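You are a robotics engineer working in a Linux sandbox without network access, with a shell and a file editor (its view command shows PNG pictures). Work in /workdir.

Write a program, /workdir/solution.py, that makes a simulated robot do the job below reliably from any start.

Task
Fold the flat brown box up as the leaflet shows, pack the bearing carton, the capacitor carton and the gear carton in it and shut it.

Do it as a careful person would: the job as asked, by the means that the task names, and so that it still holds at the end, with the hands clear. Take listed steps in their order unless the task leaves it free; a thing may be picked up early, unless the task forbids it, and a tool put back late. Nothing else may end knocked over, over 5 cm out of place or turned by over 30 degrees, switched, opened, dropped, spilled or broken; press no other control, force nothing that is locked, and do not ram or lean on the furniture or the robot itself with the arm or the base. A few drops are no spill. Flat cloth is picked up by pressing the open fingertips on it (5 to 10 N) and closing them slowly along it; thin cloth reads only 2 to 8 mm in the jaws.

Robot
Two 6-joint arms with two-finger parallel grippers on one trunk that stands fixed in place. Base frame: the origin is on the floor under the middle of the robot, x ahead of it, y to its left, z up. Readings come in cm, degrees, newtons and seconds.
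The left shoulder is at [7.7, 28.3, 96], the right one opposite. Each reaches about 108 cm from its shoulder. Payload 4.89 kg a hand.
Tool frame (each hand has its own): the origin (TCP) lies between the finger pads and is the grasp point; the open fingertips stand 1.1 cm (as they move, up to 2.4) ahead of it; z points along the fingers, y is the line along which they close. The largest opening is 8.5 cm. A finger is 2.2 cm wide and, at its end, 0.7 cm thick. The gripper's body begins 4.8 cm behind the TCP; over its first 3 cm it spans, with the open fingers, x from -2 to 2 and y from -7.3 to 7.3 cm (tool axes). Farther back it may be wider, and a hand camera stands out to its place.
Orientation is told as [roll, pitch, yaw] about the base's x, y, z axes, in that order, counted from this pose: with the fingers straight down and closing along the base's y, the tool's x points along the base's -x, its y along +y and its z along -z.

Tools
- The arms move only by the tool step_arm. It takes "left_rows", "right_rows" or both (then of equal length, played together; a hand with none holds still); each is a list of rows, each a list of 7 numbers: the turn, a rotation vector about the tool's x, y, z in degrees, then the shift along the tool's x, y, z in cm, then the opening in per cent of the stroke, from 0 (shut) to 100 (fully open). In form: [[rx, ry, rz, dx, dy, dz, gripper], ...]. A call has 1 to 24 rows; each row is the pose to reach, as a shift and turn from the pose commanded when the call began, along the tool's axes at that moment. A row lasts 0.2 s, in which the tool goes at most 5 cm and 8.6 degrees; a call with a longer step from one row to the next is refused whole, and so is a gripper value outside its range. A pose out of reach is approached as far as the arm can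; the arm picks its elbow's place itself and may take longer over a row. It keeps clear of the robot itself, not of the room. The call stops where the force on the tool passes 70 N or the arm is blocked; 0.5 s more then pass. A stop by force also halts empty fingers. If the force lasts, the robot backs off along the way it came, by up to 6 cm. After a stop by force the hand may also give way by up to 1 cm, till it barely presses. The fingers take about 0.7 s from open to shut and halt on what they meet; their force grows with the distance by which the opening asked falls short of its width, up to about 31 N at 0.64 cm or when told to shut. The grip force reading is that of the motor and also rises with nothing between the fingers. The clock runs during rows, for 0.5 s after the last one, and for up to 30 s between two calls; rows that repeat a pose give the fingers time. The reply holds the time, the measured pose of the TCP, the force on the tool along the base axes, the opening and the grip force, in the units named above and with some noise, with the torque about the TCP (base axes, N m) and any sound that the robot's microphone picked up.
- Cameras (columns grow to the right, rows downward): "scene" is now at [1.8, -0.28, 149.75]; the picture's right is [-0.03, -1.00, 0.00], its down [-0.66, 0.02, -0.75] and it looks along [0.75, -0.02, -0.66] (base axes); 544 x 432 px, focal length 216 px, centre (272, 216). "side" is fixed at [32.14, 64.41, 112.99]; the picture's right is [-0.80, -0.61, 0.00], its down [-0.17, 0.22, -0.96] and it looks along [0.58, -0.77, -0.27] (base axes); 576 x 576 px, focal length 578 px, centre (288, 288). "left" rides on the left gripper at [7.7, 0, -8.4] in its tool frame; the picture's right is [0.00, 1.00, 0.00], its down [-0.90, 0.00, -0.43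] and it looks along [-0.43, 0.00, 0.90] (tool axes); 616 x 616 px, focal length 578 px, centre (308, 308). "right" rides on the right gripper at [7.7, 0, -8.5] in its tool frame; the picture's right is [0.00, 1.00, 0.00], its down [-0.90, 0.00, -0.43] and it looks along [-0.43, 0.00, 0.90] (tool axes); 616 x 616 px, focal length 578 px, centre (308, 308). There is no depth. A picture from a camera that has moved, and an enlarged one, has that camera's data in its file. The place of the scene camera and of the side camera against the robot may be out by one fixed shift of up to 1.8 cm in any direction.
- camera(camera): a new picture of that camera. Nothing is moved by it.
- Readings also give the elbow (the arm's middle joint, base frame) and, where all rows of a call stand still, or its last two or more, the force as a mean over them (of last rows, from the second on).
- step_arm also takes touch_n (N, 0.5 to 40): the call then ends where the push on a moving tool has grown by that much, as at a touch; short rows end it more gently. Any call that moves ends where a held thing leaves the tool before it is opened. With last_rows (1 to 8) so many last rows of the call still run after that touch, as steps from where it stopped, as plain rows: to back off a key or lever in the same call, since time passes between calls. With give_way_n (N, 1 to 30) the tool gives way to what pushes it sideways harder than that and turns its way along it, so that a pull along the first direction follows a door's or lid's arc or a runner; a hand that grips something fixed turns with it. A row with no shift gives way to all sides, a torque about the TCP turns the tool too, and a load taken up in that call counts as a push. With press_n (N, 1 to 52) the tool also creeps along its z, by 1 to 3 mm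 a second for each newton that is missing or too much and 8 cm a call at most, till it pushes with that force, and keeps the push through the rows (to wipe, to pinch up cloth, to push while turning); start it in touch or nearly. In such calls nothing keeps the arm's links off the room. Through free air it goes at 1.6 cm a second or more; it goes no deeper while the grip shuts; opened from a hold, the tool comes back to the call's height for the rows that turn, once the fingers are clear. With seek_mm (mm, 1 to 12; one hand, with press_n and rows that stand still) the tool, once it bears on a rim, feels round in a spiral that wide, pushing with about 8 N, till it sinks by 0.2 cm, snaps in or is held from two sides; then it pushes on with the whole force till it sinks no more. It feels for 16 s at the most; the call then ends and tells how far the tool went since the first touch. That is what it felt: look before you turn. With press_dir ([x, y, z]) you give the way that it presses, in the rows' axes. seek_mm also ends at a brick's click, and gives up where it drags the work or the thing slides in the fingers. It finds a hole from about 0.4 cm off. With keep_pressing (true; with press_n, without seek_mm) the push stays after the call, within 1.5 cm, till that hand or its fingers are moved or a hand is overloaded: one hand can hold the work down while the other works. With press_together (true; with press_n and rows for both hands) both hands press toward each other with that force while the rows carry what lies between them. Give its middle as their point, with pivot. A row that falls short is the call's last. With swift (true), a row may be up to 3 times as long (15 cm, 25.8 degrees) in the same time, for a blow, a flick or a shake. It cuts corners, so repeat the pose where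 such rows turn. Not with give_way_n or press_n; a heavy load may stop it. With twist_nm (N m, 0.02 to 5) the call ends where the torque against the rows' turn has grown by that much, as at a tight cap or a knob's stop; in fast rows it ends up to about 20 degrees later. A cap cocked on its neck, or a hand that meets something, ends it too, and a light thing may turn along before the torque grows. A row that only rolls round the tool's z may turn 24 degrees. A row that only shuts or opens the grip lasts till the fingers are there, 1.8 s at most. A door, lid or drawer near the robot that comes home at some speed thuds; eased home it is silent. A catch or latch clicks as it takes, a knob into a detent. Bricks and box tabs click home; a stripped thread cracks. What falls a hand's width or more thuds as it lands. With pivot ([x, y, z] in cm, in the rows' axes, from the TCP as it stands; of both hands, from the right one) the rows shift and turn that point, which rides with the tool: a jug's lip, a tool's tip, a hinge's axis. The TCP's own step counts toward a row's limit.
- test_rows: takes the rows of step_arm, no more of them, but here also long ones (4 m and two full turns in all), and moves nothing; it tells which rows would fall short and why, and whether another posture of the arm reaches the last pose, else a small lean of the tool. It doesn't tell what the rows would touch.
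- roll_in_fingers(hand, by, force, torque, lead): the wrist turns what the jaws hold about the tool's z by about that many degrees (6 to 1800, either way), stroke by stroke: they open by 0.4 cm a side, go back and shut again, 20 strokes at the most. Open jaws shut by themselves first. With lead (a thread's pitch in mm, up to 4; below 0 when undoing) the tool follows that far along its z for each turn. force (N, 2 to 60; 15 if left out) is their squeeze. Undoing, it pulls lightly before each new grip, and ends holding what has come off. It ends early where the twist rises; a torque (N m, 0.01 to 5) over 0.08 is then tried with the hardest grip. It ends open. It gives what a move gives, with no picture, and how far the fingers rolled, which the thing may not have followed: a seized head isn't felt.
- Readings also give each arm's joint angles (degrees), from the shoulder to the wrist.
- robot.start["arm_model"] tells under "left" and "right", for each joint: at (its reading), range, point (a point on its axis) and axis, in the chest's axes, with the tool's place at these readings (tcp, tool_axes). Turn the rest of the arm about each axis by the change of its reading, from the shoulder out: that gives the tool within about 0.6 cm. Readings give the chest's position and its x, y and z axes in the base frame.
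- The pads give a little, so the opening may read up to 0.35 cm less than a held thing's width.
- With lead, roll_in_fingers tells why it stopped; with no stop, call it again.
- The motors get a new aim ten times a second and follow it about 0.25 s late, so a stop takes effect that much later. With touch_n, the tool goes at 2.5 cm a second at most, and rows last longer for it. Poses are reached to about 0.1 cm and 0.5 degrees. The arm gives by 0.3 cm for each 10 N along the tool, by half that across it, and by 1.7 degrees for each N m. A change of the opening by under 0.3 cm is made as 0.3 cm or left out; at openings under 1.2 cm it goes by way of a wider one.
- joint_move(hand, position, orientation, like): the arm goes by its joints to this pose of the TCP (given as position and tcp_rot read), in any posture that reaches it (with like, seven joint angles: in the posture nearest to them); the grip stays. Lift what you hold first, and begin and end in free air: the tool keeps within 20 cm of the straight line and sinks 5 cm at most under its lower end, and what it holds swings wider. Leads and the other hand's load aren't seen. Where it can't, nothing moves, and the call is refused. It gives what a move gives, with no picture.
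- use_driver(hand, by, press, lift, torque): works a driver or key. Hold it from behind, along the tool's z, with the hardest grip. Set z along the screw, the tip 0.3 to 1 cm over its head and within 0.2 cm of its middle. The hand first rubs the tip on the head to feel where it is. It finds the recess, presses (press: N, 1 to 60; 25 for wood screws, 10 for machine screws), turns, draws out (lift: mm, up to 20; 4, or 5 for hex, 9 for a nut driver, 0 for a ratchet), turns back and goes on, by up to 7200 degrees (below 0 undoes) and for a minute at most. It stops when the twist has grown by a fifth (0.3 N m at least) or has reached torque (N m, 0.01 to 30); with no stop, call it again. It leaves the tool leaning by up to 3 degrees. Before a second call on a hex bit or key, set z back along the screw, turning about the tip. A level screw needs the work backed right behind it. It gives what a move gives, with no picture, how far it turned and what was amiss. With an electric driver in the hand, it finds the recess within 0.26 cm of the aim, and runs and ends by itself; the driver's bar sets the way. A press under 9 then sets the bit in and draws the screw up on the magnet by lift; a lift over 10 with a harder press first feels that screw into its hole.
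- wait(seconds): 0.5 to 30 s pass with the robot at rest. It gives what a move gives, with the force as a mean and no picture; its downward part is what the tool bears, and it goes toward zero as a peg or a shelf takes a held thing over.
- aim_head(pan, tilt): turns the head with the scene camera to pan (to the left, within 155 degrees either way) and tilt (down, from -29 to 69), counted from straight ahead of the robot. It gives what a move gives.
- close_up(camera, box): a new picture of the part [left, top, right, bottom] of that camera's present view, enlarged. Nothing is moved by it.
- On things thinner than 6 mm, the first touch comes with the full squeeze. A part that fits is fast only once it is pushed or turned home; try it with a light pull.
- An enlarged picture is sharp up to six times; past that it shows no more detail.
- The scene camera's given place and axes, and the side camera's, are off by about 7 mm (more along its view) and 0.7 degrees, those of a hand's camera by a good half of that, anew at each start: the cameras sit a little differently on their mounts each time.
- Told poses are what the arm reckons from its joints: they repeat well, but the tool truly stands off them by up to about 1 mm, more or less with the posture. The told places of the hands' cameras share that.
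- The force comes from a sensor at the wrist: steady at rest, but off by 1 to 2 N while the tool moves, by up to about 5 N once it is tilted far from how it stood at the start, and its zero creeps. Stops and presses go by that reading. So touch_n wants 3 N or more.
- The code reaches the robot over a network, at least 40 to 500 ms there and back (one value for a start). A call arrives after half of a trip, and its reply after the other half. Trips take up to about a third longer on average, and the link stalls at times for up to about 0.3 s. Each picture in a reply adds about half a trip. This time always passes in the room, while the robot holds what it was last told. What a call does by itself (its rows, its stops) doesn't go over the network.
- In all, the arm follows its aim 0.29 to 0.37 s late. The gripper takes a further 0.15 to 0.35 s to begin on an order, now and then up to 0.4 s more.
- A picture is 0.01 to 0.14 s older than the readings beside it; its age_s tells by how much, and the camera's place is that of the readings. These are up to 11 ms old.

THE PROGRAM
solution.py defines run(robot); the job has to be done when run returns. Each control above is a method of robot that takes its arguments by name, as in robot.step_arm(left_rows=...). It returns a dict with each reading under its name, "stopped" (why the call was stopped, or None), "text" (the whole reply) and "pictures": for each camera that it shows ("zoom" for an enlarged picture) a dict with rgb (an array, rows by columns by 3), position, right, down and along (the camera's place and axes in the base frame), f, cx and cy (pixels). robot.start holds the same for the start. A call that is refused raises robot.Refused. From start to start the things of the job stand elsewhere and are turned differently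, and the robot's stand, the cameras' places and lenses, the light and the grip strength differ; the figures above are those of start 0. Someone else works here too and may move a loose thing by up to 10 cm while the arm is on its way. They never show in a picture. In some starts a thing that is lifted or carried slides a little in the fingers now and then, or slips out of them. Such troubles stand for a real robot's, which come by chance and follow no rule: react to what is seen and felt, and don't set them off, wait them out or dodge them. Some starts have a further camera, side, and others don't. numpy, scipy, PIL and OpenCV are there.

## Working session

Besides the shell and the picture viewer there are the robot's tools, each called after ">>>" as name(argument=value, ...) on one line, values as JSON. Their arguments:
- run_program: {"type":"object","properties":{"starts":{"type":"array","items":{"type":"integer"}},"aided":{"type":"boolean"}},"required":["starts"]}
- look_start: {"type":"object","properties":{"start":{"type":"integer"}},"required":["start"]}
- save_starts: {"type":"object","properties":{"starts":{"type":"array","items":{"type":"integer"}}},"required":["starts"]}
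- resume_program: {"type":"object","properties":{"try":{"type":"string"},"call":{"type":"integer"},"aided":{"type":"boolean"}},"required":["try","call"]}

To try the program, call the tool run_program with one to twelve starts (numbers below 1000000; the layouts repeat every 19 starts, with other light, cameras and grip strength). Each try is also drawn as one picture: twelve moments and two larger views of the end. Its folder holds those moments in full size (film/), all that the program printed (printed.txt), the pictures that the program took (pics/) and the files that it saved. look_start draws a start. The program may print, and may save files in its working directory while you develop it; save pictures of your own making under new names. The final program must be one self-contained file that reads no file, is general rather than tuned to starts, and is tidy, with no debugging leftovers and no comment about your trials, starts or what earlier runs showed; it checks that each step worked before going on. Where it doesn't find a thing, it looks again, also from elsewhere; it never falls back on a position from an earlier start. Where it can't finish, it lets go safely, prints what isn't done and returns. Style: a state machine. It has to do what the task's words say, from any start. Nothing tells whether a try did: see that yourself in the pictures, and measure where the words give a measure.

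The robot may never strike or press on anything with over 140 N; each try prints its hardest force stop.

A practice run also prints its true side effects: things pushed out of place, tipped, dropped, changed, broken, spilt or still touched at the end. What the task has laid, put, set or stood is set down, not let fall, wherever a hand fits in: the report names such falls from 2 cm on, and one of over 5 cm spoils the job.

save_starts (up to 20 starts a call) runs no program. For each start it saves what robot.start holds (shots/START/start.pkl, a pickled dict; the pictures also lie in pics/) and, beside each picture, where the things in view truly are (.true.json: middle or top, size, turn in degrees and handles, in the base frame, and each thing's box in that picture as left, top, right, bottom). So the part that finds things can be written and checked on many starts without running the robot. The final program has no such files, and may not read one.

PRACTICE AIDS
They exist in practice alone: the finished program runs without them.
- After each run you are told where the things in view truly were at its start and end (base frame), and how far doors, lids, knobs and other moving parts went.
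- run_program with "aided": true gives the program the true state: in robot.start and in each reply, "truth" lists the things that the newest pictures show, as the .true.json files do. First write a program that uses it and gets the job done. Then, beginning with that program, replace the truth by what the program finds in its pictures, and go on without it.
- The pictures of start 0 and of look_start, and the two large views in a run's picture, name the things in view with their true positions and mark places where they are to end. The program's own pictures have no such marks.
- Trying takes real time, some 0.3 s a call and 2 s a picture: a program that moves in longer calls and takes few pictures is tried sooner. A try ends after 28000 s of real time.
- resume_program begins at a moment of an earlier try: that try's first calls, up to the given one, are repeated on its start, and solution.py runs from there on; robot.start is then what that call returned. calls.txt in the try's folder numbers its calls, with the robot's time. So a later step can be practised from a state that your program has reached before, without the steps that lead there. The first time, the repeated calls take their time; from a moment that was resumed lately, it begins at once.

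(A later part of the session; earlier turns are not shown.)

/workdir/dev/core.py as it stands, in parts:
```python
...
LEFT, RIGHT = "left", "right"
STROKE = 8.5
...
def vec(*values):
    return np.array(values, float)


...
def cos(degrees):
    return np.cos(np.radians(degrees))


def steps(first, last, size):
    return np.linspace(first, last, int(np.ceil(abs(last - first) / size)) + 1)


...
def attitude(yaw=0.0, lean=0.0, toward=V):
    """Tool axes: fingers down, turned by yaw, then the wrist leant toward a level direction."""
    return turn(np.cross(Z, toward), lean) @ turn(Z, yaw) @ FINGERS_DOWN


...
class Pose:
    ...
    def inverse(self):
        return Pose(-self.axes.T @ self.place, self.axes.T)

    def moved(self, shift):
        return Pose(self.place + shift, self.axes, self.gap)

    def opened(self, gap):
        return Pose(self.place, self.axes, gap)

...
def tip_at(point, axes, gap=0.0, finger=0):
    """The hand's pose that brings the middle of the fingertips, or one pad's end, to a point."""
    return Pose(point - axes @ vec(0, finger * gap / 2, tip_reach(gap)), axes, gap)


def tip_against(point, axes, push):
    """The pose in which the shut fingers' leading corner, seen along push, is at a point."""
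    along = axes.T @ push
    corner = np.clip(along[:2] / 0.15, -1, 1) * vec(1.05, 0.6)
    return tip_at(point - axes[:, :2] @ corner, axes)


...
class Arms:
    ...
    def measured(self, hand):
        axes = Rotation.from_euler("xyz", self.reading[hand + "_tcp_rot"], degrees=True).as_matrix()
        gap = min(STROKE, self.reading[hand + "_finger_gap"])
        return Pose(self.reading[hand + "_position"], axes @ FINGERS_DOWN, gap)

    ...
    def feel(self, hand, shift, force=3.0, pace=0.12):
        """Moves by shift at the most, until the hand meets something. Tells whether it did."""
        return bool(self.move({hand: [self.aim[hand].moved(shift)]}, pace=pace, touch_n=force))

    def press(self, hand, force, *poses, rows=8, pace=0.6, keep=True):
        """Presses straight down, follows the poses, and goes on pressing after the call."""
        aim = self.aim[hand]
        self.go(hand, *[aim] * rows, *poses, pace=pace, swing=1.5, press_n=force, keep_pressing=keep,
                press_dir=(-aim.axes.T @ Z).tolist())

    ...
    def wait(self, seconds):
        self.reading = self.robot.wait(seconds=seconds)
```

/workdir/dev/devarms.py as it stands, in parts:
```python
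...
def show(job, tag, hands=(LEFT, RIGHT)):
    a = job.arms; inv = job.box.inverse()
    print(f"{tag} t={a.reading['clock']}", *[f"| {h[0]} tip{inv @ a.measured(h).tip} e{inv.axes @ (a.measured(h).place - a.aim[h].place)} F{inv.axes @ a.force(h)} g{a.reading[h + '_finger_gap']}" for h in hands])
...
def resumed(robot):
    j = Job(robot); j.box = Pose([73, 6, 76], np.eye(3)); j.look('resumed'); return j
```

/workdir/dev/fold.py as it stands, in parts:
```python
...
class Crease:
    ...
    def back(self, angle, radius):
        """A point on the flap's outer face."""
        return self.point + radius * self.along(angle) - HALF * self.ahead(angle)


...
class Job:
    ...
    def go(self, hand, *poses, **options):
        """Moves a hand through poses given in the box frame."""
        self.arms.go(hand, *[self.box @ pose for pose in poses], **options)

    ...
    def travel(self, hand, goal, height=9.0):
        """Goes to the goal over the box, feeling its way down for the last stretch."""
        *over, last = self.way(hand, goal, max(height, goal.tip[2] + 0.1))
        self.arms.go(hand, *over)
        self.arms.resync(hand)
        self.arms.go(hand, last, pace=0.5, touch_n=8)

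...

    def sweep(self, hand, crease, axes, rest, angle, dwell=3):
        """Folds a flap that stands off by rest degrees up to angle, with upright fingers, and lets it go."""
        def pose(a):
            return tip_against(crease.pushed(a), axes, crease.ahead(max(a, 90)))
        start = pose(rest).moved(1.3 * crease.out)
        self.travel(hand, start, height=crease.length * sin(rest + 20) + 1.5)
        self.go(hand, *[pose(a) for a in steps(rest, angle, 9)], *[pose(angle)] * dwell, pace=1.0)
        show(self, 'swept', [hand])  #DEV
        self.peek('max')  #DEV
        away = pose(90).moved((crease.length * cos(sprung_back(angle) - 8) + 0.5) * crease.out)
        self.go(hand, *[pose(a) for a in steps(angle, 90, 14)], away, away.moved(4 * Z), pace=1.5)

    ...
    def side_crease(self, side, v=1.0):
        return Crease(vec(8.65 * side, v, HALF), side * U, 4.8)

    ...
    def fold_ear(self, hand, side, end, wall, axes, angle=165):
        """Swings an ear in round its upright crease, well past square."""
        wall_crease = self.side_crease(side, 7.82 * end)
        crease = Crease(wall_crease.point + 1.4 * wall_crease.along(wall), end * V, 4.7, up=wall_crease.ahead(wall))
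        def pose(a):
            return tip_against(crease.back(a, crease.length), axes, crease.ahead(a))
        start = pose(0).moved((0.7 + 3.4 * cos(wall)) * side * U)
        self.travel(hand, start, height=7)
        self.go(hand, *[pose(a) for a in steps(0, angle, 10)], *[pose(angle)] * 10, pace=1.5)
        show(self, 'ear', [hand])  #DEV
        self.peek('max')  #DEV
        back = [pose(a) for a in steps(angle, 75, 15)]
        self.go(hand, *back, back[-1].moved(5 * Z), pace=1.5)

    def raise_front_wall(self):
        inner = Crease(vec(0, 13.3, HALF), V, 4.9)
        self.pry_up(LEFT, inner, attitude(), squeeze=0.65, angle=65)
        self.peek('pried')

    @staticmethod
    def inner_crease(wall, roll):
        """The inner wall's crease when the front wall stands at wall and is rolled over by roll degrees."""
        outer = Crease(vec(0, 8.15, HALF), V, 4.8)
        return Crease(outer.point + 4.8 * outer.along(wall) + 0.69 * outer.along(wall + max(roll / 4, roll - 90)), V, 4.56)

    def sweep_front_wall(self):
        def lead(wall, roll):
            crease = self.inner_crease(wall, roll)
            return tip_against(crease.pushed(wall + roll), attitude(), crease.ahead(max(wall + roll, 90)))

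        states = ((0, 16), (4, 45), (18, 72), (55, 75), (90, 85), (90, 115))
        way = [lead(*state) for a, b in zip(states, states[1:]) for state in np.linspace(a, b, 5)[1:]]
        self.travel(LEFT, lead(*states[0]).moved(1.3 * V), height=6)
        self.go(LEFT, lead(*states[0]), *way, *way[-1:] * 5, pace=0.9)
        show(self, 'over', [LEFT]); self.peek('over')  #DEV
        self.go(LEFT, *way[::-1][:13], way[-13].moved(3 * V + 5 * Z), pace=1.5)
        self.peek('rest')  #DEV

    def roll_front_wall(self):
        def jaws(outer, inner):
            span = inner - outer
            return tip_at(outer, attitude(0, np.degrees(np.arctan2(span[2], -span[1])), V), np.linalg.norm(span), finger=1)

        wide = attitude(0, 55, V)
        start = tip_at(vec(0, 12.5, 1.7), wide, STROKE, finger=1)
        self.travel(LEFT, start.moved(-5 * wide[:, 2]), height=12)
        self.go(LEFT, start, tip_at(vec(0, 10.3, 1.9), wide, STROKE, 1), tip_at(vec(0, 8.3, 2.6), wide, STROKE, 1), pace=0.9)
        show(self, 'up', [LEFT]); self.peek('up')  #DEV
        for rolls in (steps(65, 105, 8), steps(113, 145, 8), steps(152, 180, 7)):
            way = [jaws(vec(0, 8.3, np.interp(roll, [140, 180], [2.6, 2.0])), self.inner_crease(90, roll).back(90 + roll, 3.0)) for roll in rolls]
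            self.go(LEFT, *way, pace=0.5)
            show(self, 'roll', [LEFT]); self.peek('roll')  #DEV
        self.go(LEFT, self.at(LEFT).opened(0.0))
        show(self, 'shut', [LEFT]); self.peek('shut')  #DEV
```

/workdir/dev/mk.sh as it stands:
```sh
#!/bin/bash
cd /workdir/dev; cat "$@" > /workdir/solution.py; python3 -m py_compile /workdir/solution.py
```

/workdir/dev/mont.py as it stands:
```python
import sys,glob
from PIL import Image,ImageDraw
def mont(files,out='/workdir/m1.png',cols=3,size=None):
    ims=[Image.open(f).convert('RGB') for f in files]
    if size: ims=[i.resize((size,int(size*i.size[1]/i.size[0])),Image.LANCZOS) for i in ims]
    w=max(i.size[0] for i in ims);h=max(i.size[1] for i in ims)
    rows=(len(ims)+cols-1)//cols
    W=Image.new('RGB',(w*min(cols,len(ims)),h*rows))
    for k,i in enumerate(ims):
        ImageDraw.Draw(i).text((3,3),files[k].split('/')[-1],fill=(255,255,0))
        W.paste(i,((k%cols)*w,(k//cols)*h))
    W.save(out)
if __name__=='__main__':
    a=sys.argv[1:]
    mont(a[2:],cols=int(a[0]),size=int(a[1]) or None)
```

>>> resume_program(try="021_start0", call=79, aided=true)

```text
start 0: the program ran to its end; ended at 180 s after 22 calls; force stops 0; side effects: spares box is still touched; spares box roll is still touched; spares box inner is still touched; picture: runs/023_start0/film.png
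truly, at the start (base frame, cm): flat brown box middle [81.0, 0.3, 76.1], turned 161.0 degrees; bearing carton middle [100.8, 11.0, 77.2], turned -95.0 degrees; flat brown box inside top [81.0, 0.1, 76.3], turned 161.0 degrees; capacitor carton middle [99.9, 1.7, 77.3], turned -103.0 degrees; gear carton middle [97.9, -7.9, 77.1], turned -91.0 degrees; flat brown box right lid wing middle [64.7, -16.3, 76.1], turned to 0.0 degrees (shut 90.0, open 0.0); flat brown box right back ear middle [67.2, -6.1, 76.1], turned to 0.0 degrees (shut 90.0, open 0.0); flat brown box lid middle [74.3, -19.2, 76.1], turned to 0.0 degrees (shut 90.0, open 0.0); flat brown box lid flap middle [71.2, -28.3, 76.1], turned to 0.0 degrees (shut 90.0, open 0.0); flat brown box right front ear middle [74.0, 14.0, 76.1], turned to -0.0 degrees (shut 90.0, open 0.0); flat brown box back wall middle [77.6, -9.7, 76.1], turned to -0.0 degrees (shut 90.0, open 0.0); flat brown box right side middle [70.5, 3.9, 76.1], turned to 0.0 degrees (shut 90.0, open 0.0); test block lid middle [97.3, 35.0, 79.0], turned to -0.0 degrees (shut 0.0, open 100.0); flat brown box inner wall middle [86.2, 15.4, 76.1], turned to 0.0 degrees (shut 90.0, open 0.0); flat brown box wall top middle [85.3, 12.9, 76.1], turned to -0.0 degrees (shut 90.0, open 0.0); quick-connect test block middle [98.0, 35.0, 78.1], turned -90.0 degrees
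truly, at the end (base frame, cm): flat brown box middle [73.7, 5.8, 76.1], turned 179.0 degrees; bearing carton middle [100.8, 11.0, 77.2], turned -95.0 degrees; flat brown box inside top [73.7, 5.6, 76.3], turned 179.0 degrees; capacitor carton middle [99.9, 1.7, 77.3], turned -103.0 degrees; gear carton middle [97.9, -7.9, 77.1], turned -91.0 degrees; flat brown box inner wall middle [73.8, 13.1, 80.9], turned to 111.4 degrees (shut 90.0, open 0.0); flat brown box wall top middle [73.8, 15.4, 81.1], turned to 9.2 degrees (shut 90.0, open 0.0); flat brown box front wall middle [73.8, 14.7, 78.5], turned to 73.2 degrees (shut 90.0, open 0.0); flat brown box right front ear middle [68.1, 13.1, 78.4], turned to 100.6 degrees (shut 90.0, open 0.0); flat brown box left front ear middle [79.5, 13.0, 78.4], turned to 100.9 degrees (shut 90.0, open 0.0); flat brown box back wall middle [73.6, -4.8, 76.2], turned to 0.5 degrees (shut 90.0, open 0.0); flat brown box left side middle [82.3, 5.7, 78.6], turned to 92.0 degrees (shut 90.0, open 0.0); flat brown box right side middle [65.2, 5.9, 78.6], turned to 92.0 degrees (shut 90.0, open 0.0); flat brown box left back ear middle [82.3, -4.8, 78.5], turned to -3.5 degrees (shut 90.0, open 0.0); flat brown box right back ear middle [64.8, -4.6, 78.5], turned to -5.9 degrees (shut 90.0, open 0.0); flat brown box lid middle [73.5, -14.8, 76.2], turned to -0.3 degrees (shut 90.0, open 0.0)
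truly, parts that move: flat brown box right lid wing turns from 90 (shut) to 0 (open) degrees: 0 at the start, 0 to 0 on the way, 0 at the end; flat brown box right back ear turns from 90 (shut) to 0 (open) degrees: 0 at the start, -6 to 0 on the way, -5.9 at the end; flat brown box lid turns from 90 (shut) to 0 (open) degrees: 0 at the start, -0.3 to 0 on the way, -0.3 at the end; flat brown box lid flap turns from 90 (shut) to 0 (open) degrees: 0 at the start, 0 to 0 on the way, 0 at the end; flat brown box right front ear turns from 90 (shut) to 0 (open) degrees: -0 at the start, -0 to 100.7 on the way, 100.6 at the end; flat brown box back wall turns from 90 (shut) to 0 (open) degrees: -0 at the start, -0 to 0.9 on the way, 0.5 at the end; flat brown box right side turns from 90 (shut) to 0 (open) degrees: 0 at the start, 0 to 92 on the way, 92 at the end; test block lid turns from 0 (shut) to 100 (open) degrees: -0 at the start, -0 to -0 on the way, -0 at the end
     > resumed box[ 0.7 -0.1  0.1] yaw -1.0 tilt 0 nS=80 fS=77 nFE=92 fFE=90 nBE=-6 fBE=-4 WT=4 IW=17 unseen:FLAP,nW,fW
over t=158.5 | l tip[0.01 4.4  5.15] e[-0.01  0.1   0.79] F[-2.27  5.98 20.42] g0.0
     > over box[ 0.  -0.1  0.1] yaw -1.0 tilt 0 nS=80 fS=80 nFE=97 fFE=95 nBE=-6 fBE=-4 FW=91 WT=17 IW=82 unseen:FLAP,nW,fW
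     > rest box[ 0.  -0.1  0.1] yaw -1.0 tilt 0 nS=81 fS=81 nFE=92 fFE=90 nBE=-6 fBE=-4 FW=49 WT=8 IW=43 unseen:FLAP,nW,fW
up t=171.0 | l tip[-0.01  5.91  6.06] e[-0.01  0.04 -0.02] F[-2.44  3.27  1.8 ] g8.51
     > up box[ 0.  -0.1  0.1] yaw -1.0 tilt 0 nS=81 fS=81 nFE=92 fFE=90 nBE=-6 fBE=-4 FW=83 WT=8 IW=43 unseen:FLAP,nW,fW
roll t=173.8 | l tip[0.01 7.11 3.63] e[-0.    0.41 -0.19] F[ 0.48 10.51  0.5 ] g4.66
     > roll box[ 0.  -0.2  0.1] yaw -1.0 tilt 0 nS=85 fS=85 nFE=93 fFE=94 nBE=-6 fBE=-4 FW=66 WT=8 IW=105 unseen:FLAP,nW,fW
roll t=176.6 | l tip[-0.03  6.92  2.87] e[-0.05 -0.05 -0.08] F[ 0.62 -2.09  0.7 ] g4.33
     > roll box[ 0.  -0.2  0.1] yaw -1.0 tilt 0 nS=92 fS=92 nFE=100 fFE=101 nBE=-6 fBE=-4 FW=72 WT=4 IW=117 BW=1 unseen:FLAP,nW,fW
roll t=178.8 | l tip[-0.04  7.38  2.7 ] e[-0.06 -0.35  0.48] F[ 0.3 -8.8 10.9] g4.59
     > roll box[ 0.  -0.1  0.1] yaw -1.0 tilt 0 nS=92 fS=92 nFE=101 fFE=101 nBE=-6 fBE=-4 FW=73 WT=9 IW=112 unseen:FLAP,nW,fW
shut t=179.9 | l tip[-0.04  7.38  2.7 ] e[-0.06 -0.36  0.48] F[ 0.17 -9.02 10.83] g4.59
     > shut box[ 0.  -0.1  0.1] yaw -1.0 tilt 0 nS=92 fS=92 nFE=101 fFE=101 nBE=-6 fBE=-4 FW=73 WT=9 IW=111 unseen:FLAP,nW,fW
```

```bash
cd /workdir; python3 dev/mont.py 3 520 $(ls runs/023_start0/pics/*zoom.png | tail -7 | head -6)
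```

```text
(no output)
```

View /workdir/m1.png

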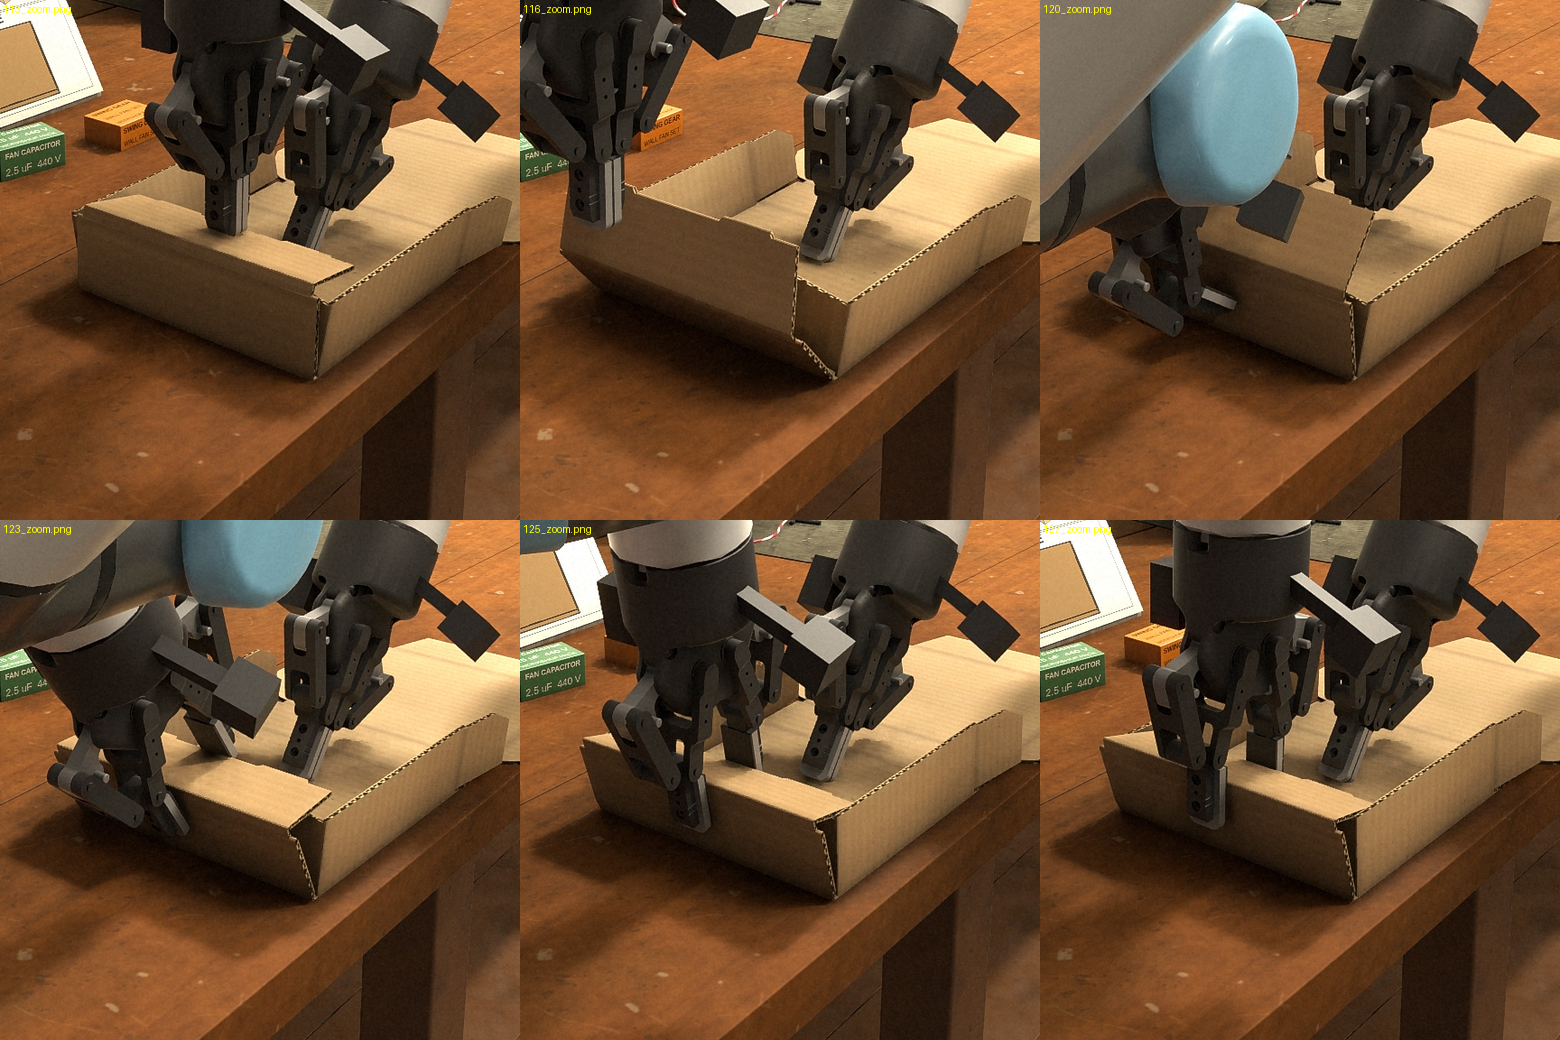

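```bash
cd /workdir/dev
python3 - <<'EOF'
s=open('fold.py').read()
s=s.replace('''        show(self, 'swept', [hand])  #DEV
''','''        if hold:
            self.arms.wait(hold)
        show(self, 'swept', [hand])  #DEV
''').replace("def sweep(self, hand, crease, axes, rest, angle, dwell=3):","def sweep(self, hand, crease, axes, rest, angle, hold=0):").replace("*[pose(angle)] * dwell, pace=1.0)","pace=1.0)")
s=s.replace('''    @staticmethod
    def inner_crease''','''    def right_side(self, hand, side, axes):
        """Nudges a side whose ear is folded back to upright."""
        crease = self.side_crease(side)
        clear, home = (tip_against(crease.back(a, 3.4), axes, -crease.out) for a in (58, 97))
        self.travel(hand, clear, height=6.5)
        self.go(hand, home, *[home] * 5, clear, clear.moved(4 * Z), pace=0.6)

    @staticmethod
    def inner_crease''')
s=s.replace("(55, 75), (90, 85), (90, 115))","(55, 75), (88, 80), (90, 105))")
s=s.replace("tip_at(vec(0, 8.3, 2.6), wide, STROKE, 1)","tip_at(vec(0, 7.9, 3.6), wide, STROKE, 1)")
s=s.replace("""            way = [jaws(vec(0, 8.3, np.interp(roll, [140, 180], [2.6, 2.0])), self.inner_crease(90, roll).back(90 + roll, 3.0)) for roll in rolls]
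""","""            inner = [self.inner_crease(90, roll).back(90 + roll, np.interp(roll, [65, 130], [2.5, 3.3])) for roll in rolls]
            way = [jaws(vec(0, 7.9, min(3.6, point[2])), point) for point in inner]
""").replace("(steps(65, 105, 8), steps(113, 145, 8), steps(152, 180, 7))","(steps(65, 97, 8), steps(105, 121, 8), steps(129, 145, 8), steps(152, 180, 7))")
open('fold.py','w').write(s)
EOF
cat > d1.py <<'EOF'
def run(robot):
    j = resumed(robot)
    j.sweep(LEFT, j.side_crease(1), attitude(), 66, 153, hold=25); j.peek('side')
    j.sweep(LEFT, j.side_crease(-1), attitude(), 66, 153, hold=25); j.peek('side')
    j.fold_ear(LEFT, -1, 1, 72, attitude()); j.peek('ear')
    j.fold_ear(LEFT, 1, 1, 72, attitude()); j.peek('ear')
    j.right_side(LEFT, 1, attitude()); j.right_side(LEFT, -1, attitude())
    j.look()
    j.raise_front_wall(); j.look()
    j.sweep_front_wall()
    j.roll_front_wall()
EOF
python3 - <<'EOF'
s=open('/workdir/dev/fold.py').read()
s=s.replace("start = pose(0).moved((0.7 + 3.4 * cos(wall)) * side * U)","start = pose(0).moved(2.8 * side * U)")
open('/workdir/dev/fold.py','w').write(s)
EOF
sed -i 's/, 1, 72, attitude/, 1, 87, attitude/' d1.py
./mk.sh core.py fold.py devarms.py d1.py
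```

```text
(no output)
```

>>> resume_program(try="016_start0", call=36, aided=true)

```text
start 0: the program ran to its end; ended at 245 s after 67 calls; force stops 0; side effects: spares box is still touched; spares box front is still touched; spares box inner is still touched; picture: runs/024_start0/film.png
truly, at the start (base frame, cm): flat brown box middle [81.0, 0.3, 76.1], turned 161.0 degrees; bearing carton middle [100.8, 11.0, 77.2], turned -95.0 degrees; flat brown box inside top [81.0, 0.1, 76.3], turned 161.0 degrees; capacitor carton middle [99.9, 1.7, 77.3], turned -103.0 degrees; gear carton middle [97.9, -7.9, 77.1], turned -91.0 degrees; flat brown box right lid wing middle [64.7, -16.3, 76.1], turned to 0.0 degrees (shut 90.0, open 0.0); flat brown box right back ear middle [67.2, -6.1, 76.1], turned to 0.0 degrees (shut 90.0, open 0.0); flat brown box lid middle [74.3, -19.2, 76.1], turned to 0.0 degrees (shut 90.0, open 0.0); flat brown box lid flap middle [71.2, -28.3, 76.1], turned to 0.0 degrees (shut 90.0, open 0.0); flat brown box right front ear middle [74.0, 14.0, 76.1], turned to -0.0 degrees (shut 90.0, open 0.0); flat brown box back wall middle [77.6, -9.7, 76.1], turned to -0.0 degrees (shut 90.0, open 0.0); flat brown box right side middle [70.5, 3.9, 76.1], turned to 0.0 degrees (shut 90.0, open 0.0); test block lid middle [97.3, 35.0, 79.0], turned to -0.0 degrees (shut 0.0, open 100.0); flat brown box inner wall middle [86.2, 15.4, 76.1], turned to 0.0 degrees (shut 90.0, open 0.0); flat brown box wall top middle [85.3, 12.9, 76.1], turned to -0.0 degrees (shut 90.0, open 0.0); quick-connect test block middle [98.0, 35.0, 78.1], turned -90.0 degrees
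truly, at the end (base frame, cm): flat brown box middle [73.7, 5.6, 76.1], turned 179.0 degrees; bearing carton middle [100.8, 11.0, 77.2], turned -95.0 degrees; flat brown box inside top [73.7, 5.4, 76.3], turned 179.0 degrees; capacitor carton middle [99.9, 1.7, 77.3], turned -103.0 degrees; gear carton middle [97.9, -7.9, 77.1], turned -91.0 degrees; flat brown box wall top middle [73.8, 13.4, 81.1], turned to 60.0 degrees (shut 90.0, open 0.0); flat brown box inner wall middle [73.8, 13.1, 78.9], turned to 119.4 degrees (shut 90.0, open 0.0); flat brown box front wall middle [73.8, 13.7, 78.6], turned to 90.5 degrees (shut 90.0, open 0.0); flat brown box left front ear middle [79.6, 13.4, 78.7], turned to 90.0 degrees (shut 90.0, open 0.0); flat brown box right front ear middle [68.0, 13.5, 78.7], turned to 90.0 degrees (shut 90.0, open 0.0); flat brown box back wall middle [73.6, -5.0, 76.2], turned to 0.3 degrees (shut 90.0, open 0.0); flat brown box left side middle [82.5, 5.5, 78.6], turned to 88.0 degrees (shut 90.0, open 0.0); flat brown box right side middle [65.0, 5.7, 78.6], turned to 88.0 degrees (shut 90.0, open 0.0); flat brown box left back ear middle [82.8, -5.0, 78.5], turned to -9.6 degrees (shut 90.0, open 0.0); flat brown box right back ear middle [64.3, -4.8, 78.5], turned to -12.6 degrees (shut 90.0, open 0.0); flat brown box lid middle [73.5, -15.0, 76.2], turned to -0.3 degrees (shut 90.0, open 0.0)
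truly, parts that move: flat brown box right lid wing turns from 90 (shut) to 0 (open) degrees: 0 at the start, 0 to 0 on the way, 0 at the end; flat brown box right back ear turns from 90 (shut) to 0 (open) degrees: 0 at the start, -27.2 to 0 on the way, -12.6 at the end; flat brown box lid turns from 90 (shut) to 0 (open) degrees: 0 at the start, -0.3 to 0 on the way, -0.3 at the end; flat brown box lid flap turns from 90 (shut) to 0 (open) degrees: 0 at the start, 0 to 0 on the way, 0 at the end; flat brown box right front ear turns from 90 (shut) to 0 (open) degrees: -0 at the start, -27.2 to 165.3 on the way, 90 at the end; flat brown box back wall turns from 90 (shut) to 0 (open) degrees: -0 at the start, -0 to 0.3 on the way, 0.3 at the end; flat brown box right side turns from 90 (shut) to 0 (open) degrees: 0 at the start, 0 to 145.8 on the way, 88 at the end; test block lid turns from 0 (shut) to 100 (open) degrees: -0 at the start, -0 to -0 on the way, -0 at the end
-10 unseen:FLAP,nW,fW
     > ear box[0.1 0.  0.1] yaw -1.0 tilt 0 nS=83 fS=86 nFE=93 fFE=-10 nBE=-13 fBE=-10 unseen:FLAP,nW,fW
ear t=170.3 | l tip[6.22 3.97 1.59] e[-0.09  0.05 -0.03] F[-0.07 -0.04  0.31] g0.0
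     > max box[0.1 0.  0.1] yaw -1.0 tilt 0 nS=83 fS=82 nFE=93 fFE=161 nBE=-13 fBE=-10 unseen:FLAP,nW,fW
     > ear box[0.1 0.  0.1] yaw -1.0 tilt 0 nS=83 fS=82 nFE=93 fFE=90 nBE=-13 fBE=-10 unseen:FLAP,nW,fW
     >  box[0.1 0.1 0.1] yaw 0.0 tilt 0 nS=87 fS=86 nFE=93 fFE=90 nBE=-13 fBE=-10 unseen:IW,FLAP,nW
table t=201.0 | l tip[-0.07 19.49 -0.02] e[-0.06 -0.01  0.  ] F[ 0.  -0.6  2.4] g0.0
edge t=204.5 | l tip[-0.02 18.74  0.04] e[-0.02 -0.    0.02] F[0.19 0.7  0.2 ] g0.0
     > pried box[ 0.  -0.1  0.1] yaw 0.0 tilt 0 nS=87 fS=86 nFE=93 fFE=90 nBE=-13 fBE=-10 WT=3 IW=19 unseen:FLAP,nW,fW
     >  box[ 0.  -0.1  0.1] yaw 0.0 tilt 0 nS=87 fS=86 nFE=93 fFE=90 nBE=-13 fBE=-10 WT=3 IW=19 unseen:FLAP,nW,fW
over t=221.4 | l tip[-0.04  4.12  5.08] e[-0.04 -0.03  0.18] F[1.78 0.97 4.14] g0.0
     > over box[ 0.  -0.1  0.1] yaw 0.0 tilt 0 nS=87 fS=86 nFE=93 fFE=92 nBE=-13 fBE=-10 FW=91 WT=37 IW=61 unseen:FLAP,nW,fW
     > rest box[ 0.  -0.1  0.1] yaw 0.0 tilt 0 nS=87 fS=86 nFE=93 fFE=90 nBE=-13 fBE=-10 FW=48 WT=17 IW=32 unseen:FLAP,nW,fW
up t=234.0 | l tip[0.   5.55 7.04] e[ 0.01  0.08 -0.04] F[-0.74  5.19 -2.5 ] g8.55
     > up box[ 0.  -0.1  0.1] yaw 0.0 tilt 0 nS=87 fS=86 nFE=93 fFE=91 nBE=-13 fBE=-10 FW=90 WT=17 IW=31 unseen:FLAP,nW,fW
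roll t=236.9 | l tip[0.02 6.51 4.65] e[0.02 0.07 0.15] F[0.08 2.1  4.6 ] g3.51
     > roll box[ 0.  -0.3  0.1] yaw -1.0 tilt 0 nS=87 fS=86 nFE=97 fFE=95 nBE=-13 fBE=-10 FW=91 WT=35 IW=54 unseen:FLAP,nW,fW
roll t=238.7 | l tip[0.01 6.45 4.06] e[0.01 0.02 0.25] F[0.39 1.4  4.8 ] g2.89
     > roll box[ 0.  -0.3  0.1] yaw -1.0 tilt 0 nS=87 fS=85 nFE=96 fFE=94 nBE=-13 fBE=-10 FW=91 WT=46 IW=71 unseen:FLAP,nW,fW
roll t=241.1 | l tip[0.07 6.79 3.32] e[0.06 0.05 0.59] F[-1.34  4.89 11.3 ] g2.29
     > roll box[ 0.  -0.3  0.1] yaw -1.0 tilt 0 nS=87 fS=86 nFE=93 fFE=92 nBE=-13 fBE=-10 FW=91 WT=50 IW=93 unseen:FLAP,nW,fW
roll t=243.7 | l tip[0.09 7.5  2.59] e[ 0.08 -0.09  0.94] F[-0.5 -0.4 18.3] g0.93
     > roll box[ 0.  -0.3  0.1] yaw -1.0 tilt 0 nS=88 fS=88 nFE=90 fFE=90 nBE=-13 fBE=-10 FW=90 WT=60 IW=120 unseen:FLAP,nW,fW
shut t=244.8 | l tip[0.09 7.5  2.58] e[ 0.08 -0.09  0.93] F[-0.92 -0.36 18.15] g0.93
     > shut box[ 0.  -0.3  0.1] yaw -1.0 tilt 0 nS=88 fS=88 nFE=90 fFE=90 nBE=-13 fBE=-10 FW=90 WT=60 IW=120 unseen:FLAP,nW,fW
```

```bash
cd /workdir/dev; tail -1 ../runs/024_start0/calls.txt
cat > d1.py <<'EOF'
def run(robot):
    j = resumed(robot)
    j.arms.aim[LEFT] = j.arms.aim[LEFT].opened(0)
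    axes = attitude(90, 35, -V)
    j.travel(RIGHT, tip_at(vec(5.5, 7.6, 6.8), axes), height=8)
    show(j, 'over'); j.peek()
    print(j.arms.feel(RIGHT, -2.5 * Z, force=4, pace=0.2)); show(j, 'touch'); j.peek()
    for f in (15, 28, 40):
        j.arms.press(RIGHT, f); show(j, 'pressed'); j.peek()
EOF
./mk.sh core.py fold.py devarms.py d1.py
```

```text
103 244.9 s close_up
```

>>> resume_program(try="024_start0", call=103, aided=true)

```text
start 0: the program crashed; ended at 250 s after 4 calls; force stops 0; side effects: spares box front is still touched; spares box inner is still touched; picture: runs/025_start0/film.png
truly, at the start (base frame, cm): flat brown box middle [81.0, 0.3, 76.1], turned 161.0 degrees; bearing carton middle [100.8, 11.0, 77.2], turned -95.0 degrees; flat brown box inside top [81.0, 0.1, 76.3], turned 161.0 degrees; capacitor carton middle [99.9, 1.7, 77.3], turned -103.0 degrees; gear carton middle [97.9, -7.9, 77.1], turned -91.0 degrees; flat brown box right lid wing middle [64.7, -16.3, 76.1], turned to 0.0 degrees (shut 90.0, open 0.0); flat brown box right back ear middle [67.2, -6.1, 76.1], turned to 0.0 degrees (shut 90.0, open 0.0); flat brown box lid middle [74.3, -19.2, 76.1], turned to 0.0 degrees (shut 90.0, open 0.0); flat brown box lid flap middle [71.2, -28.3, 76.1], turned to 0.0 degrees (shut 90.0, open 0.0); flat brown box right front ear middle [74.0, 14.0, 76.1], turned to -0.0 degrees (shut 90.0, open 0.0); flat brown box back wall middle [77.6, -9.7, 76.1], turned to -0.0 degrees (shut 90.0, open 0.0); flat brown box right side middle [70.5, 3.9, 76.1], turned to 0.0 degrees (shut 90.0, open 0.0); test block lid middle [97.3, 35.0, 79.0], turned to -0.0 degrees (shut 0.0, open 100.0); flat brown box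 inner wall middle [86.2, 15.4, 76.1], turned to 0.0 degrees (shut 90.0, open 0.0); flat brown box wall top middle [85.3, 12.9, 76.1], turned to -0.0 degrees (shut 90.0, open 0.0); quick-connect test block middle [98.0, 35.0, 78.1], turned -90.0 degrees
truly, at the end (base frame, cm): flat brown box middle [73.8, 6.0, 76.2], turned 179.0 degrees; bearing carton middle [100.8, 11.0, 77.2], turned -95.0 degrees; flat brown box inside top [73.8, 5.8, 76.3], turned 179.0 degrees; capacitor carton middle [99.9, 1.7, 77.3], turned -103.0 degrees; gear carton middle [97.9, -7.9, 77.1], turned -91.0 degrees; flat brown box wall top middle [73.9, 13.8, 81.1], turned to 61.1 degrees (shut 90.0, open 0.0); flat brown box inner wall middle [73.9, 13.5, 78.9], turned to 118.4 degrees (shut 90.0, open 0.0); flat brown box front wall middle [73.9, 14.2, 78.6], turned to 90.5 degrees (shut 90.0, open 0.0); flat brown box left front ear middle [79.7, 13.8, 78.7], turned to 90.0 degrees (shut 90.0, open 0.0); flat brown box right front ear middle [68.0, 13.9, 78.7], turned to 90.0 degrees (shut 90.0, open 0.0); flat brown box left side middle [82.5, 5.9, 78.6], turned to 88.0 degrees (shut 90.0, open 0.0); flat brown box right side middle [65.0, 6.1, 78.6], turned to 88.0 degrees (shut 90.0, open 0.0); flat brown box left back ear middle [82.8, -4.6, 78.6], turned to -9.6 degrees (shut 90.0, open 0.0); flat brown box back wall middle [73.7, -4.6, 76.2], turned to -0.3 degrees (shut 90.0, open 0.0); flat brown box right back ear middle [64.3, -4.3, 78.6], turned to -12.6 degrees (shut 90.0, open 0.0); flat brown box lid middle [73.5, -14.6, 76.2], turned to 0.1 degrees (shut 90.0, open 0.0)
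truly, parts that move: flat brown box right lid wing turns from 90 (shut) to 0 (open) degrees: 0 at the start, 0 to 0 on the way, 0 at the end; flat brown box right back ear turns from 90 (shut) to 0 (open) degrees: 0 at the start, -27.2 to 0 on the way, -12.6 at the end; flat brown box lid turns from 90 (shut) to 0 (open) degrees: 0 at the start, -0.3 to 0.1 on the way, 0.1 at the end; flat brown box lid flap turns from 90 (shut) to 0 (open) degrees: 0 at the start, 0 to 0 on the way, 0 at the end; flat brown box right front ear turns from 90 (shut) to 0 (open) degrees: -0 at the start, -27.2 to 165.3 on the way, 90 at the end; flat brown box back wall turns from 90 (shut) to 0 (open) degrees: -0 at the start, -0.6 to 0.3 on the way, -0.3 at the end; flat brown box right side turns from 90 (shut) to 0 (open) degrees: 0 at the start, 0 to 145.8 on the way, 88 at the end; test block lid turns from 0 (shut) to 100 (open) degrees: -0 at the start, -0 to -0 on the way, -0 at the end
     > resumed box[ 0.7 -0.4  0.1] yaw -1.0 tilt 0 nS=88 fS=88 nFE=90 fFE=90 nBE=-13 fBE=-10 FW=90 WT=60 IW=119 unseen:FLAP,nW,fW
Traceback (most recent call last):
  File "solution.py", line 471, in run
    j.travel(RIGHT, tip_at(vec(5.5, 7.6, 6.8), axes), height=8)
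    ~~~~~~~~^^^^^^^^^^^^^^^^^^^^^^^^^^^^^^^^^^^^^^^^^^^^^^^^^^^
  File "solution.py", line 277, in travel
    self.arms.go(hand, last, pace=0.5, touch_n=8)
    ~~~~~~~~~~~~^^^^^^^^^^^^^^^^^^^^^^^^^^^^^^^^^
  File "solution.py", line 177, in go
    raise Trouble(f"the {hand} arm was stopped: {stopped}")
<run_path>.Trouble: the right arm was stopped: stopped in row 2 (right hand): the force on the tool changed by as much as was asked (hand on the other arm); the commanded pose now lies on the row's line, as far along as the tool got
```

```bash
cd /workdir; ls runs/025_start0/film | tail -4; python3 - <<'EOF'
from PIL import Image
im=Image.open('/workdir/runs/025_start0/film.png'); print(im.size)
EOF
```

```text
08_212s.png
09_226s.png
10_245s.png
11_250s.png
(1280, 1000)
```

View /workdir/runs/025_start0/film.png

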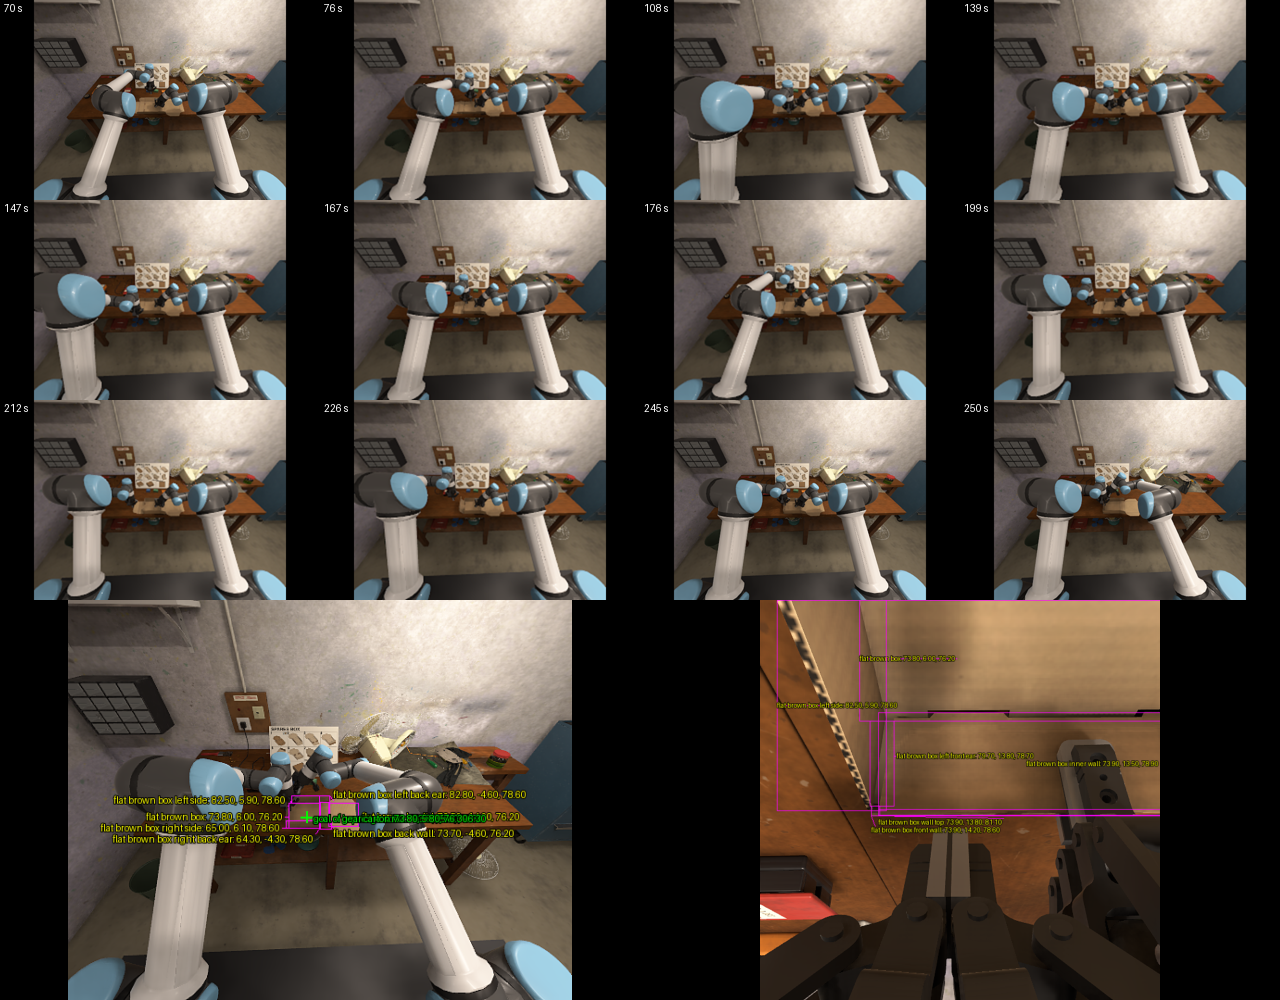

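```bash
cd /workdir/dev; sed -n '82,92p' ../runs/024_start0/calls.txt | tr '\n' ';'
python3 - <<'EOF'
s=open('fold.py').read()
a=s.index('    def roll_front_wall(self')
s=s[:a]+'''    def roll_front_wall(self):
        aside = -5 * U

        def jaws(roll):
            inner = self.inner_crease(90, roll).back(90 + roll, np.interp(roll, [65, 130, 180], [2.5, 3.3, 2.6]))
            outer = vec(0, np.interp(roll, [130, 180], [7.95, 8.2]), min(3.6, inner[2]))
            span = inner - outer
            lean = np.degrees(np.arctan2(span[2], -span[1]))
            return tip_at(outer + aside, attitude(0, lean, V), np.linalg.norm(span), finger=1)

        def wide(v, z):
            return tip_at(vec(0, v, z) + aside, attitude(0, 55, V), STROKE, finger=1)

        self.travel(LEFT, wide(16.6, 4.6), height=9)
        self.go(LEFT, wide(12.5, 1.7), wide(10.3, 1.9), wide(7.95, 3.6), pace=0.9)
        show(self, 'up', [LEFT]); self.peek('up')  #DEV
        way = [jaws(roll) for roll in steps(57, 180, 7)]
        self.go(LEFT, *way, way[-1].opened(0), way[-1].opened(0), pace=0.5)
        show(self, 'shut', [LEFT]); self.peek('shut')  #DEV

    def lock_tabs(self):
        axes = attitude(90, 42, -V)
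        self.travel(RIGHT, tip_at(vec(5.5, 0, 8), axes), height=8)
        wall = (self.box.inverse() @ self.arms.measured(LEFT)).place[1]
        self.go(RIGHT, tip_at(vec(5.5, wall - 0.4, 6.3) - 1.1 * axes[:, 0], axes), pace=0.5, touch_n=8)
        show(self, 'over'); self.peek()  #DEV
        print(self.arms.feel(RIGHT, -1.8 * Z, force=4, pace=0.2)); show(self, 'touch'); self.peek()  #DEV
        for f in (15, 28, 40):  #DEV
            self.arms.press(RIGHT, f); show(self, 'pressed'); self.peek()  #DEV
'''
open('fold.py','w').write(s)
EOF
cat > d1.py <<'EOF'
def run(robot):
    j = resumed(robot)
    j.roll_front_wall()
    j.lock_tabs()
EOF
./mk.sh core.py fold.py devarms.py d1.py
```

```text
82 207.6 s close_up;83 208.8 s step_arm;84 212.1 s step_arm;85 216.8 s step_arm;86 221.4 s step_arm;87 221.5 s close_up;88 225.7 s step_arm;89 225.9 s close_up;90 228.3 s step_arm;91 230.7 s step_arm;92 234.0 s step_arm;
```

>>> resume_program(try="024_start0", call=89, aided=true)

```text
start 0: the program ran to its end; ended at 260 s after 22 calls; force stops 0; side effects: spares box front is still touched; spares box roll is still touched; spares box inner is still touched; picture: runs/026_start0/film.png
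truly, at the start (base frame, cm): flat brown box middle [81.0, 0.3, 76.1], turned 161.0 degrees; bearing carton middle [100.8, 11.0, 77.2], turned -95.0 degrees; flat brown box inside top [81.0, 0.1, 76.3], turned 161.0 degrees; capacitor carton middle [99.9, 1.7, 77.3], turned -103.0 degrees; gear carton middle [97.9, -7.9, 77.1], turned -91.0 degrees; flat brown box right lid wing middle [64.7, -16.3, 76.1], turned to 0.0 degrees (shut 90.0, open 0.0); flat brown box right back ear middle [67.2, -6.1, 76.1], turned to 0.0 degrees (shut 90.0, open 0.0); flat brown box lid middle [74.3, -19.2, 76.1], turned to 0.0 degrees (shut 90.0, open 0.0); flat brown box lid flap middle [71.2, -28.3, 76.1], turned to 0.0 degrees (shut 90.0, open 0.0); flat brown box right front ear middle [74.0, 14.0, 76.1], turned to -0.0 degrees (shut 90.0, open 0.0); flat brown box back wall middle [77.6, -9.7, 76.1], turned to -0.0 degrees (shut 90.0, open 0.0); flat brown box right side middle [70.5, 3.9, 76.1], turned to 0.0 degrees (shut 90.0, open 0.0); test block lid middle [97.3, 35.0, 79.0], turned to -0.0 degrees (shut 0.0, open 100.0); flat brown box inner wall middle [86.2, 15.4, 76.1], turned to 0.0 degrees (shut 90.0, open 0.0); flat brown box wall top middle [85.3, 12.9, 76.1], turned to -0.0 degrees (shut 90.0, open 0.0); quick-connect test block middle [98.0, 35.0, 78.1], turned -90.0 degrees
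truly, at the end (base frame, cm): flat brown box middle [73.9, 5.7, 76.4], turned -179.0 degrees; flat brown box inside top [73.9, 5.5, 76.5], turned -179.0 degrees; capacitor carton middle [99.9, 1.7, 77.3], turned -103.0 degrees; gear carton middle [97.9, -7.9, 77.1], turned -91.0 degrees; flat brown box left front ear middle [79.6, 13.6, 78.6], turned to 89.6 degrees (shut 90.0, open 0.0); flat brown box wall top middle [73.8, 13.6, 81.0], turned to 80.7 degrees (shut 90.0, open 0.0); flat brown box inner wall middle [73.8, 13.3, 78.7], turned to 99.8 degrees (shut 90.0, open 0.0); flat brown box front wall middle [73.8, 13.9, 78.6], turned to 89.6 degrees (shut 90.0, open 0.0); flat brown box left side middle [82.6, 5.8, 78.8], turned to 88.8 degrees (shut 90.0, open 0.0); flat brown box right side middle [65.2, 5.6, 78.8], turned to 88.8 degrees (shut 90.0, open 0.0); flat brown box left back ear middle [83.1, -4.7, 79.0], turned to -9.6 degrees (shut 90.0, open 0.0); flat brown box back wall middle [74.0, -4.9, 76.6], turned to -1.9 degrees (shut 90.0, open 0.0); flat brown box right back ear middle [64.7, -4.8, 79.1], turned to -12.6 degrees (shut 90.0, open 0.0); flat brown box lid middle [74.1, -15.0, 76.4], turned to -0.9 degrees (shut 90.0, open 0.0); flat brown box left lid wing middle [84.1, -15.2, 76.4], turned to 0.0 degrees (shut 90.0, open 0.0); test block lid middle [97.3, 35.0, 79.0], turned to -0.0 degrees (shut 0.0, open 100.0)
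truly, parts that move: flat brown box right lid wing turns from 90 (shut) to 0 (open) degrees: 0 at the start, 0 to 0 on the way, 0 at the end; flat brown box right back ear turns from 90 (shut) to 0 (open) degrees: 0 at the start, -27.2 to 0 on the way, -12.6 at the end; flat brown box lid turns from 90 (shut) to 0 (open) degrees: 0 at the start, -0.9 to 0 on the way, -0.9 at the end; flat brown box lid flap turns from 90 (shut) to 0 (open) degrees: 0 at the start, 0 to 0 on the way, 0 at the end; flat brown box right front ear turns from 90 (shut) to 0 (open) degrees: -0 at the start, -27.2 to 165.3 on the way, 90 at the end; flat brown box back wall turns from 90 (shut) to 0 (open) degrees: -0 at the start, -1.9 to 0.4 on the way, -1.9 at the end; flat brown box right side turns from 90 (shut) to 0 (open) degrees: 0 at the start, 0 to 145.8 on the way, 88.8 at the end; test block lid turns from 0 (shut) to 100 (open) degrees: -0 at the start, -0 to -0 on the way, -0 at the end
     > resumed box[ 0.7 -0.2  0.1] yaw 0.0 tilt 0 nS=87 fS=86 nFE=93 fFE=90 nBE=-13 fBE=-10 FW=48 WT=17 IW=32 unseen:FLAP,nW,fW
up t=233.0 | l tip[-5.    5.67  6.95] e[ 0.    0.16 -0.13] F[ 0.36  4.8  -2.7 ] g8.55
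     > up box[0.  0.  0.1] yaw 0.0 tilt 0 nS=87 fS=86 nFE=93 fFE=91 nBE=-13 fBE=-10 FW=90 WT=17 IW=31 unseen:FLAP,nW,fW
shut t=240.1 | l tip[-4.87  7.51  2.83] e[ 0.11 -0.24  0.48] F[-0.97 -5.63  8.9 ] g0.93
     > shut box[ 0.1 -0.2  0.1] yaw 0.0 tilt 0 nS=88 fS=88 fFE=90 nBE=-13 fBE=-10 FW=90 WT=61 IW=119 unseen:nFE,FLAP,nW
over t=249.6 | l tip[-4.84  7.6   2.81] e[ 0.15 -0.15  0.46] F[-1.68 -2.12  9.  ] g0.93 | r tip[5.44 8.06 7.06] e[-0.06  0.05  0.02] F[-0.19 -1.5  -0.2 ] g0.0
     >  box[ 0.1 -0.2  0.2] yaw 0.0 tilt 0 nS=88 fS=88 fFE=90 nBE=-13 fBE=-10 FW=90 WT=61 IW=119 unseen:nFE,FLAP,nW
True
touch t=252.0 | l tip[-4.84  7.59  2.82] e[ 0.15 -0.16  0.47] F[ 0.  -0.3  0.5] g0.93 | r tip[5.51 8.06 5.96] e[0.01 0.05 0.  ] F[-0.28 -2.    0.3 ] g0.0
     >  box[ 0.1 -0.2  0.2] yaw 0.0 tilt 0 nS=88 fS=88 fFE=90 nBE=-13 fBE=-10 FW=90 WT=61 IW=119 unseen:nFE,FLAP,nW
pressed t=254.5 | l tip[-4.84  7.62  2.81] e[ 0.15 -0.13  0.46] F[1.46 0.26 0.43] g0.93 | r tip[5.56 7.98 5.82] e[ 0.05 -0.04 -0.15] F[-1.84 -4.33 12.85] g0.0
     >  box[ 0.1 -0.2  0.2] yaw 0.0 tilt 0 nS=88 fS=88 fFE=90 nBE=-13 fBE=-10 FW=90 WT=61 IW=118 BW=-1 unseen:nFE,FLAP,nW
pressed t=257.1 | l tip[-4.83  7.69  2.82] e[ 0.16 -0.06  0.47] F[2.55 2.06 0.46] g0.96 | r tip[5.66 7.84 5.49] e[ 0.14 -0.2  -0.49] F[-3.28 -7.18 25.01] g0.0
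     >  box[ 0.1 -0.1  0.4] yaw 0.0 tilt 2 nS=88 fS=88 fFE=90 nBE=-13 fBE=-10 FW=90 WT=63 IW=116 BW=-1 unseen:nFE,FLAP,nW
   NOTE 259.6 ['heard: click, click']
pressed t=259.6 | l tip[-4.82  7.68  2.82] e[ 0.17 -0.06  0.47] F[3.72 3.11 0.38] g1.0 | r tip[5.75 7.69 5.18] e[ 0.22 -0.36 -0.82] F[ -6.45 -10.84  36.55] g0.0
     >  box[ 0.2 -0.1  0.4] yaw 1.0 tilt 2 nS=89 fS=89 fFE=90 nBE=-13 fBE=-10 FW=90 WT=81 IW=100 BW=-2 LID=-1 unseen:nFE,FLAP,nW
```

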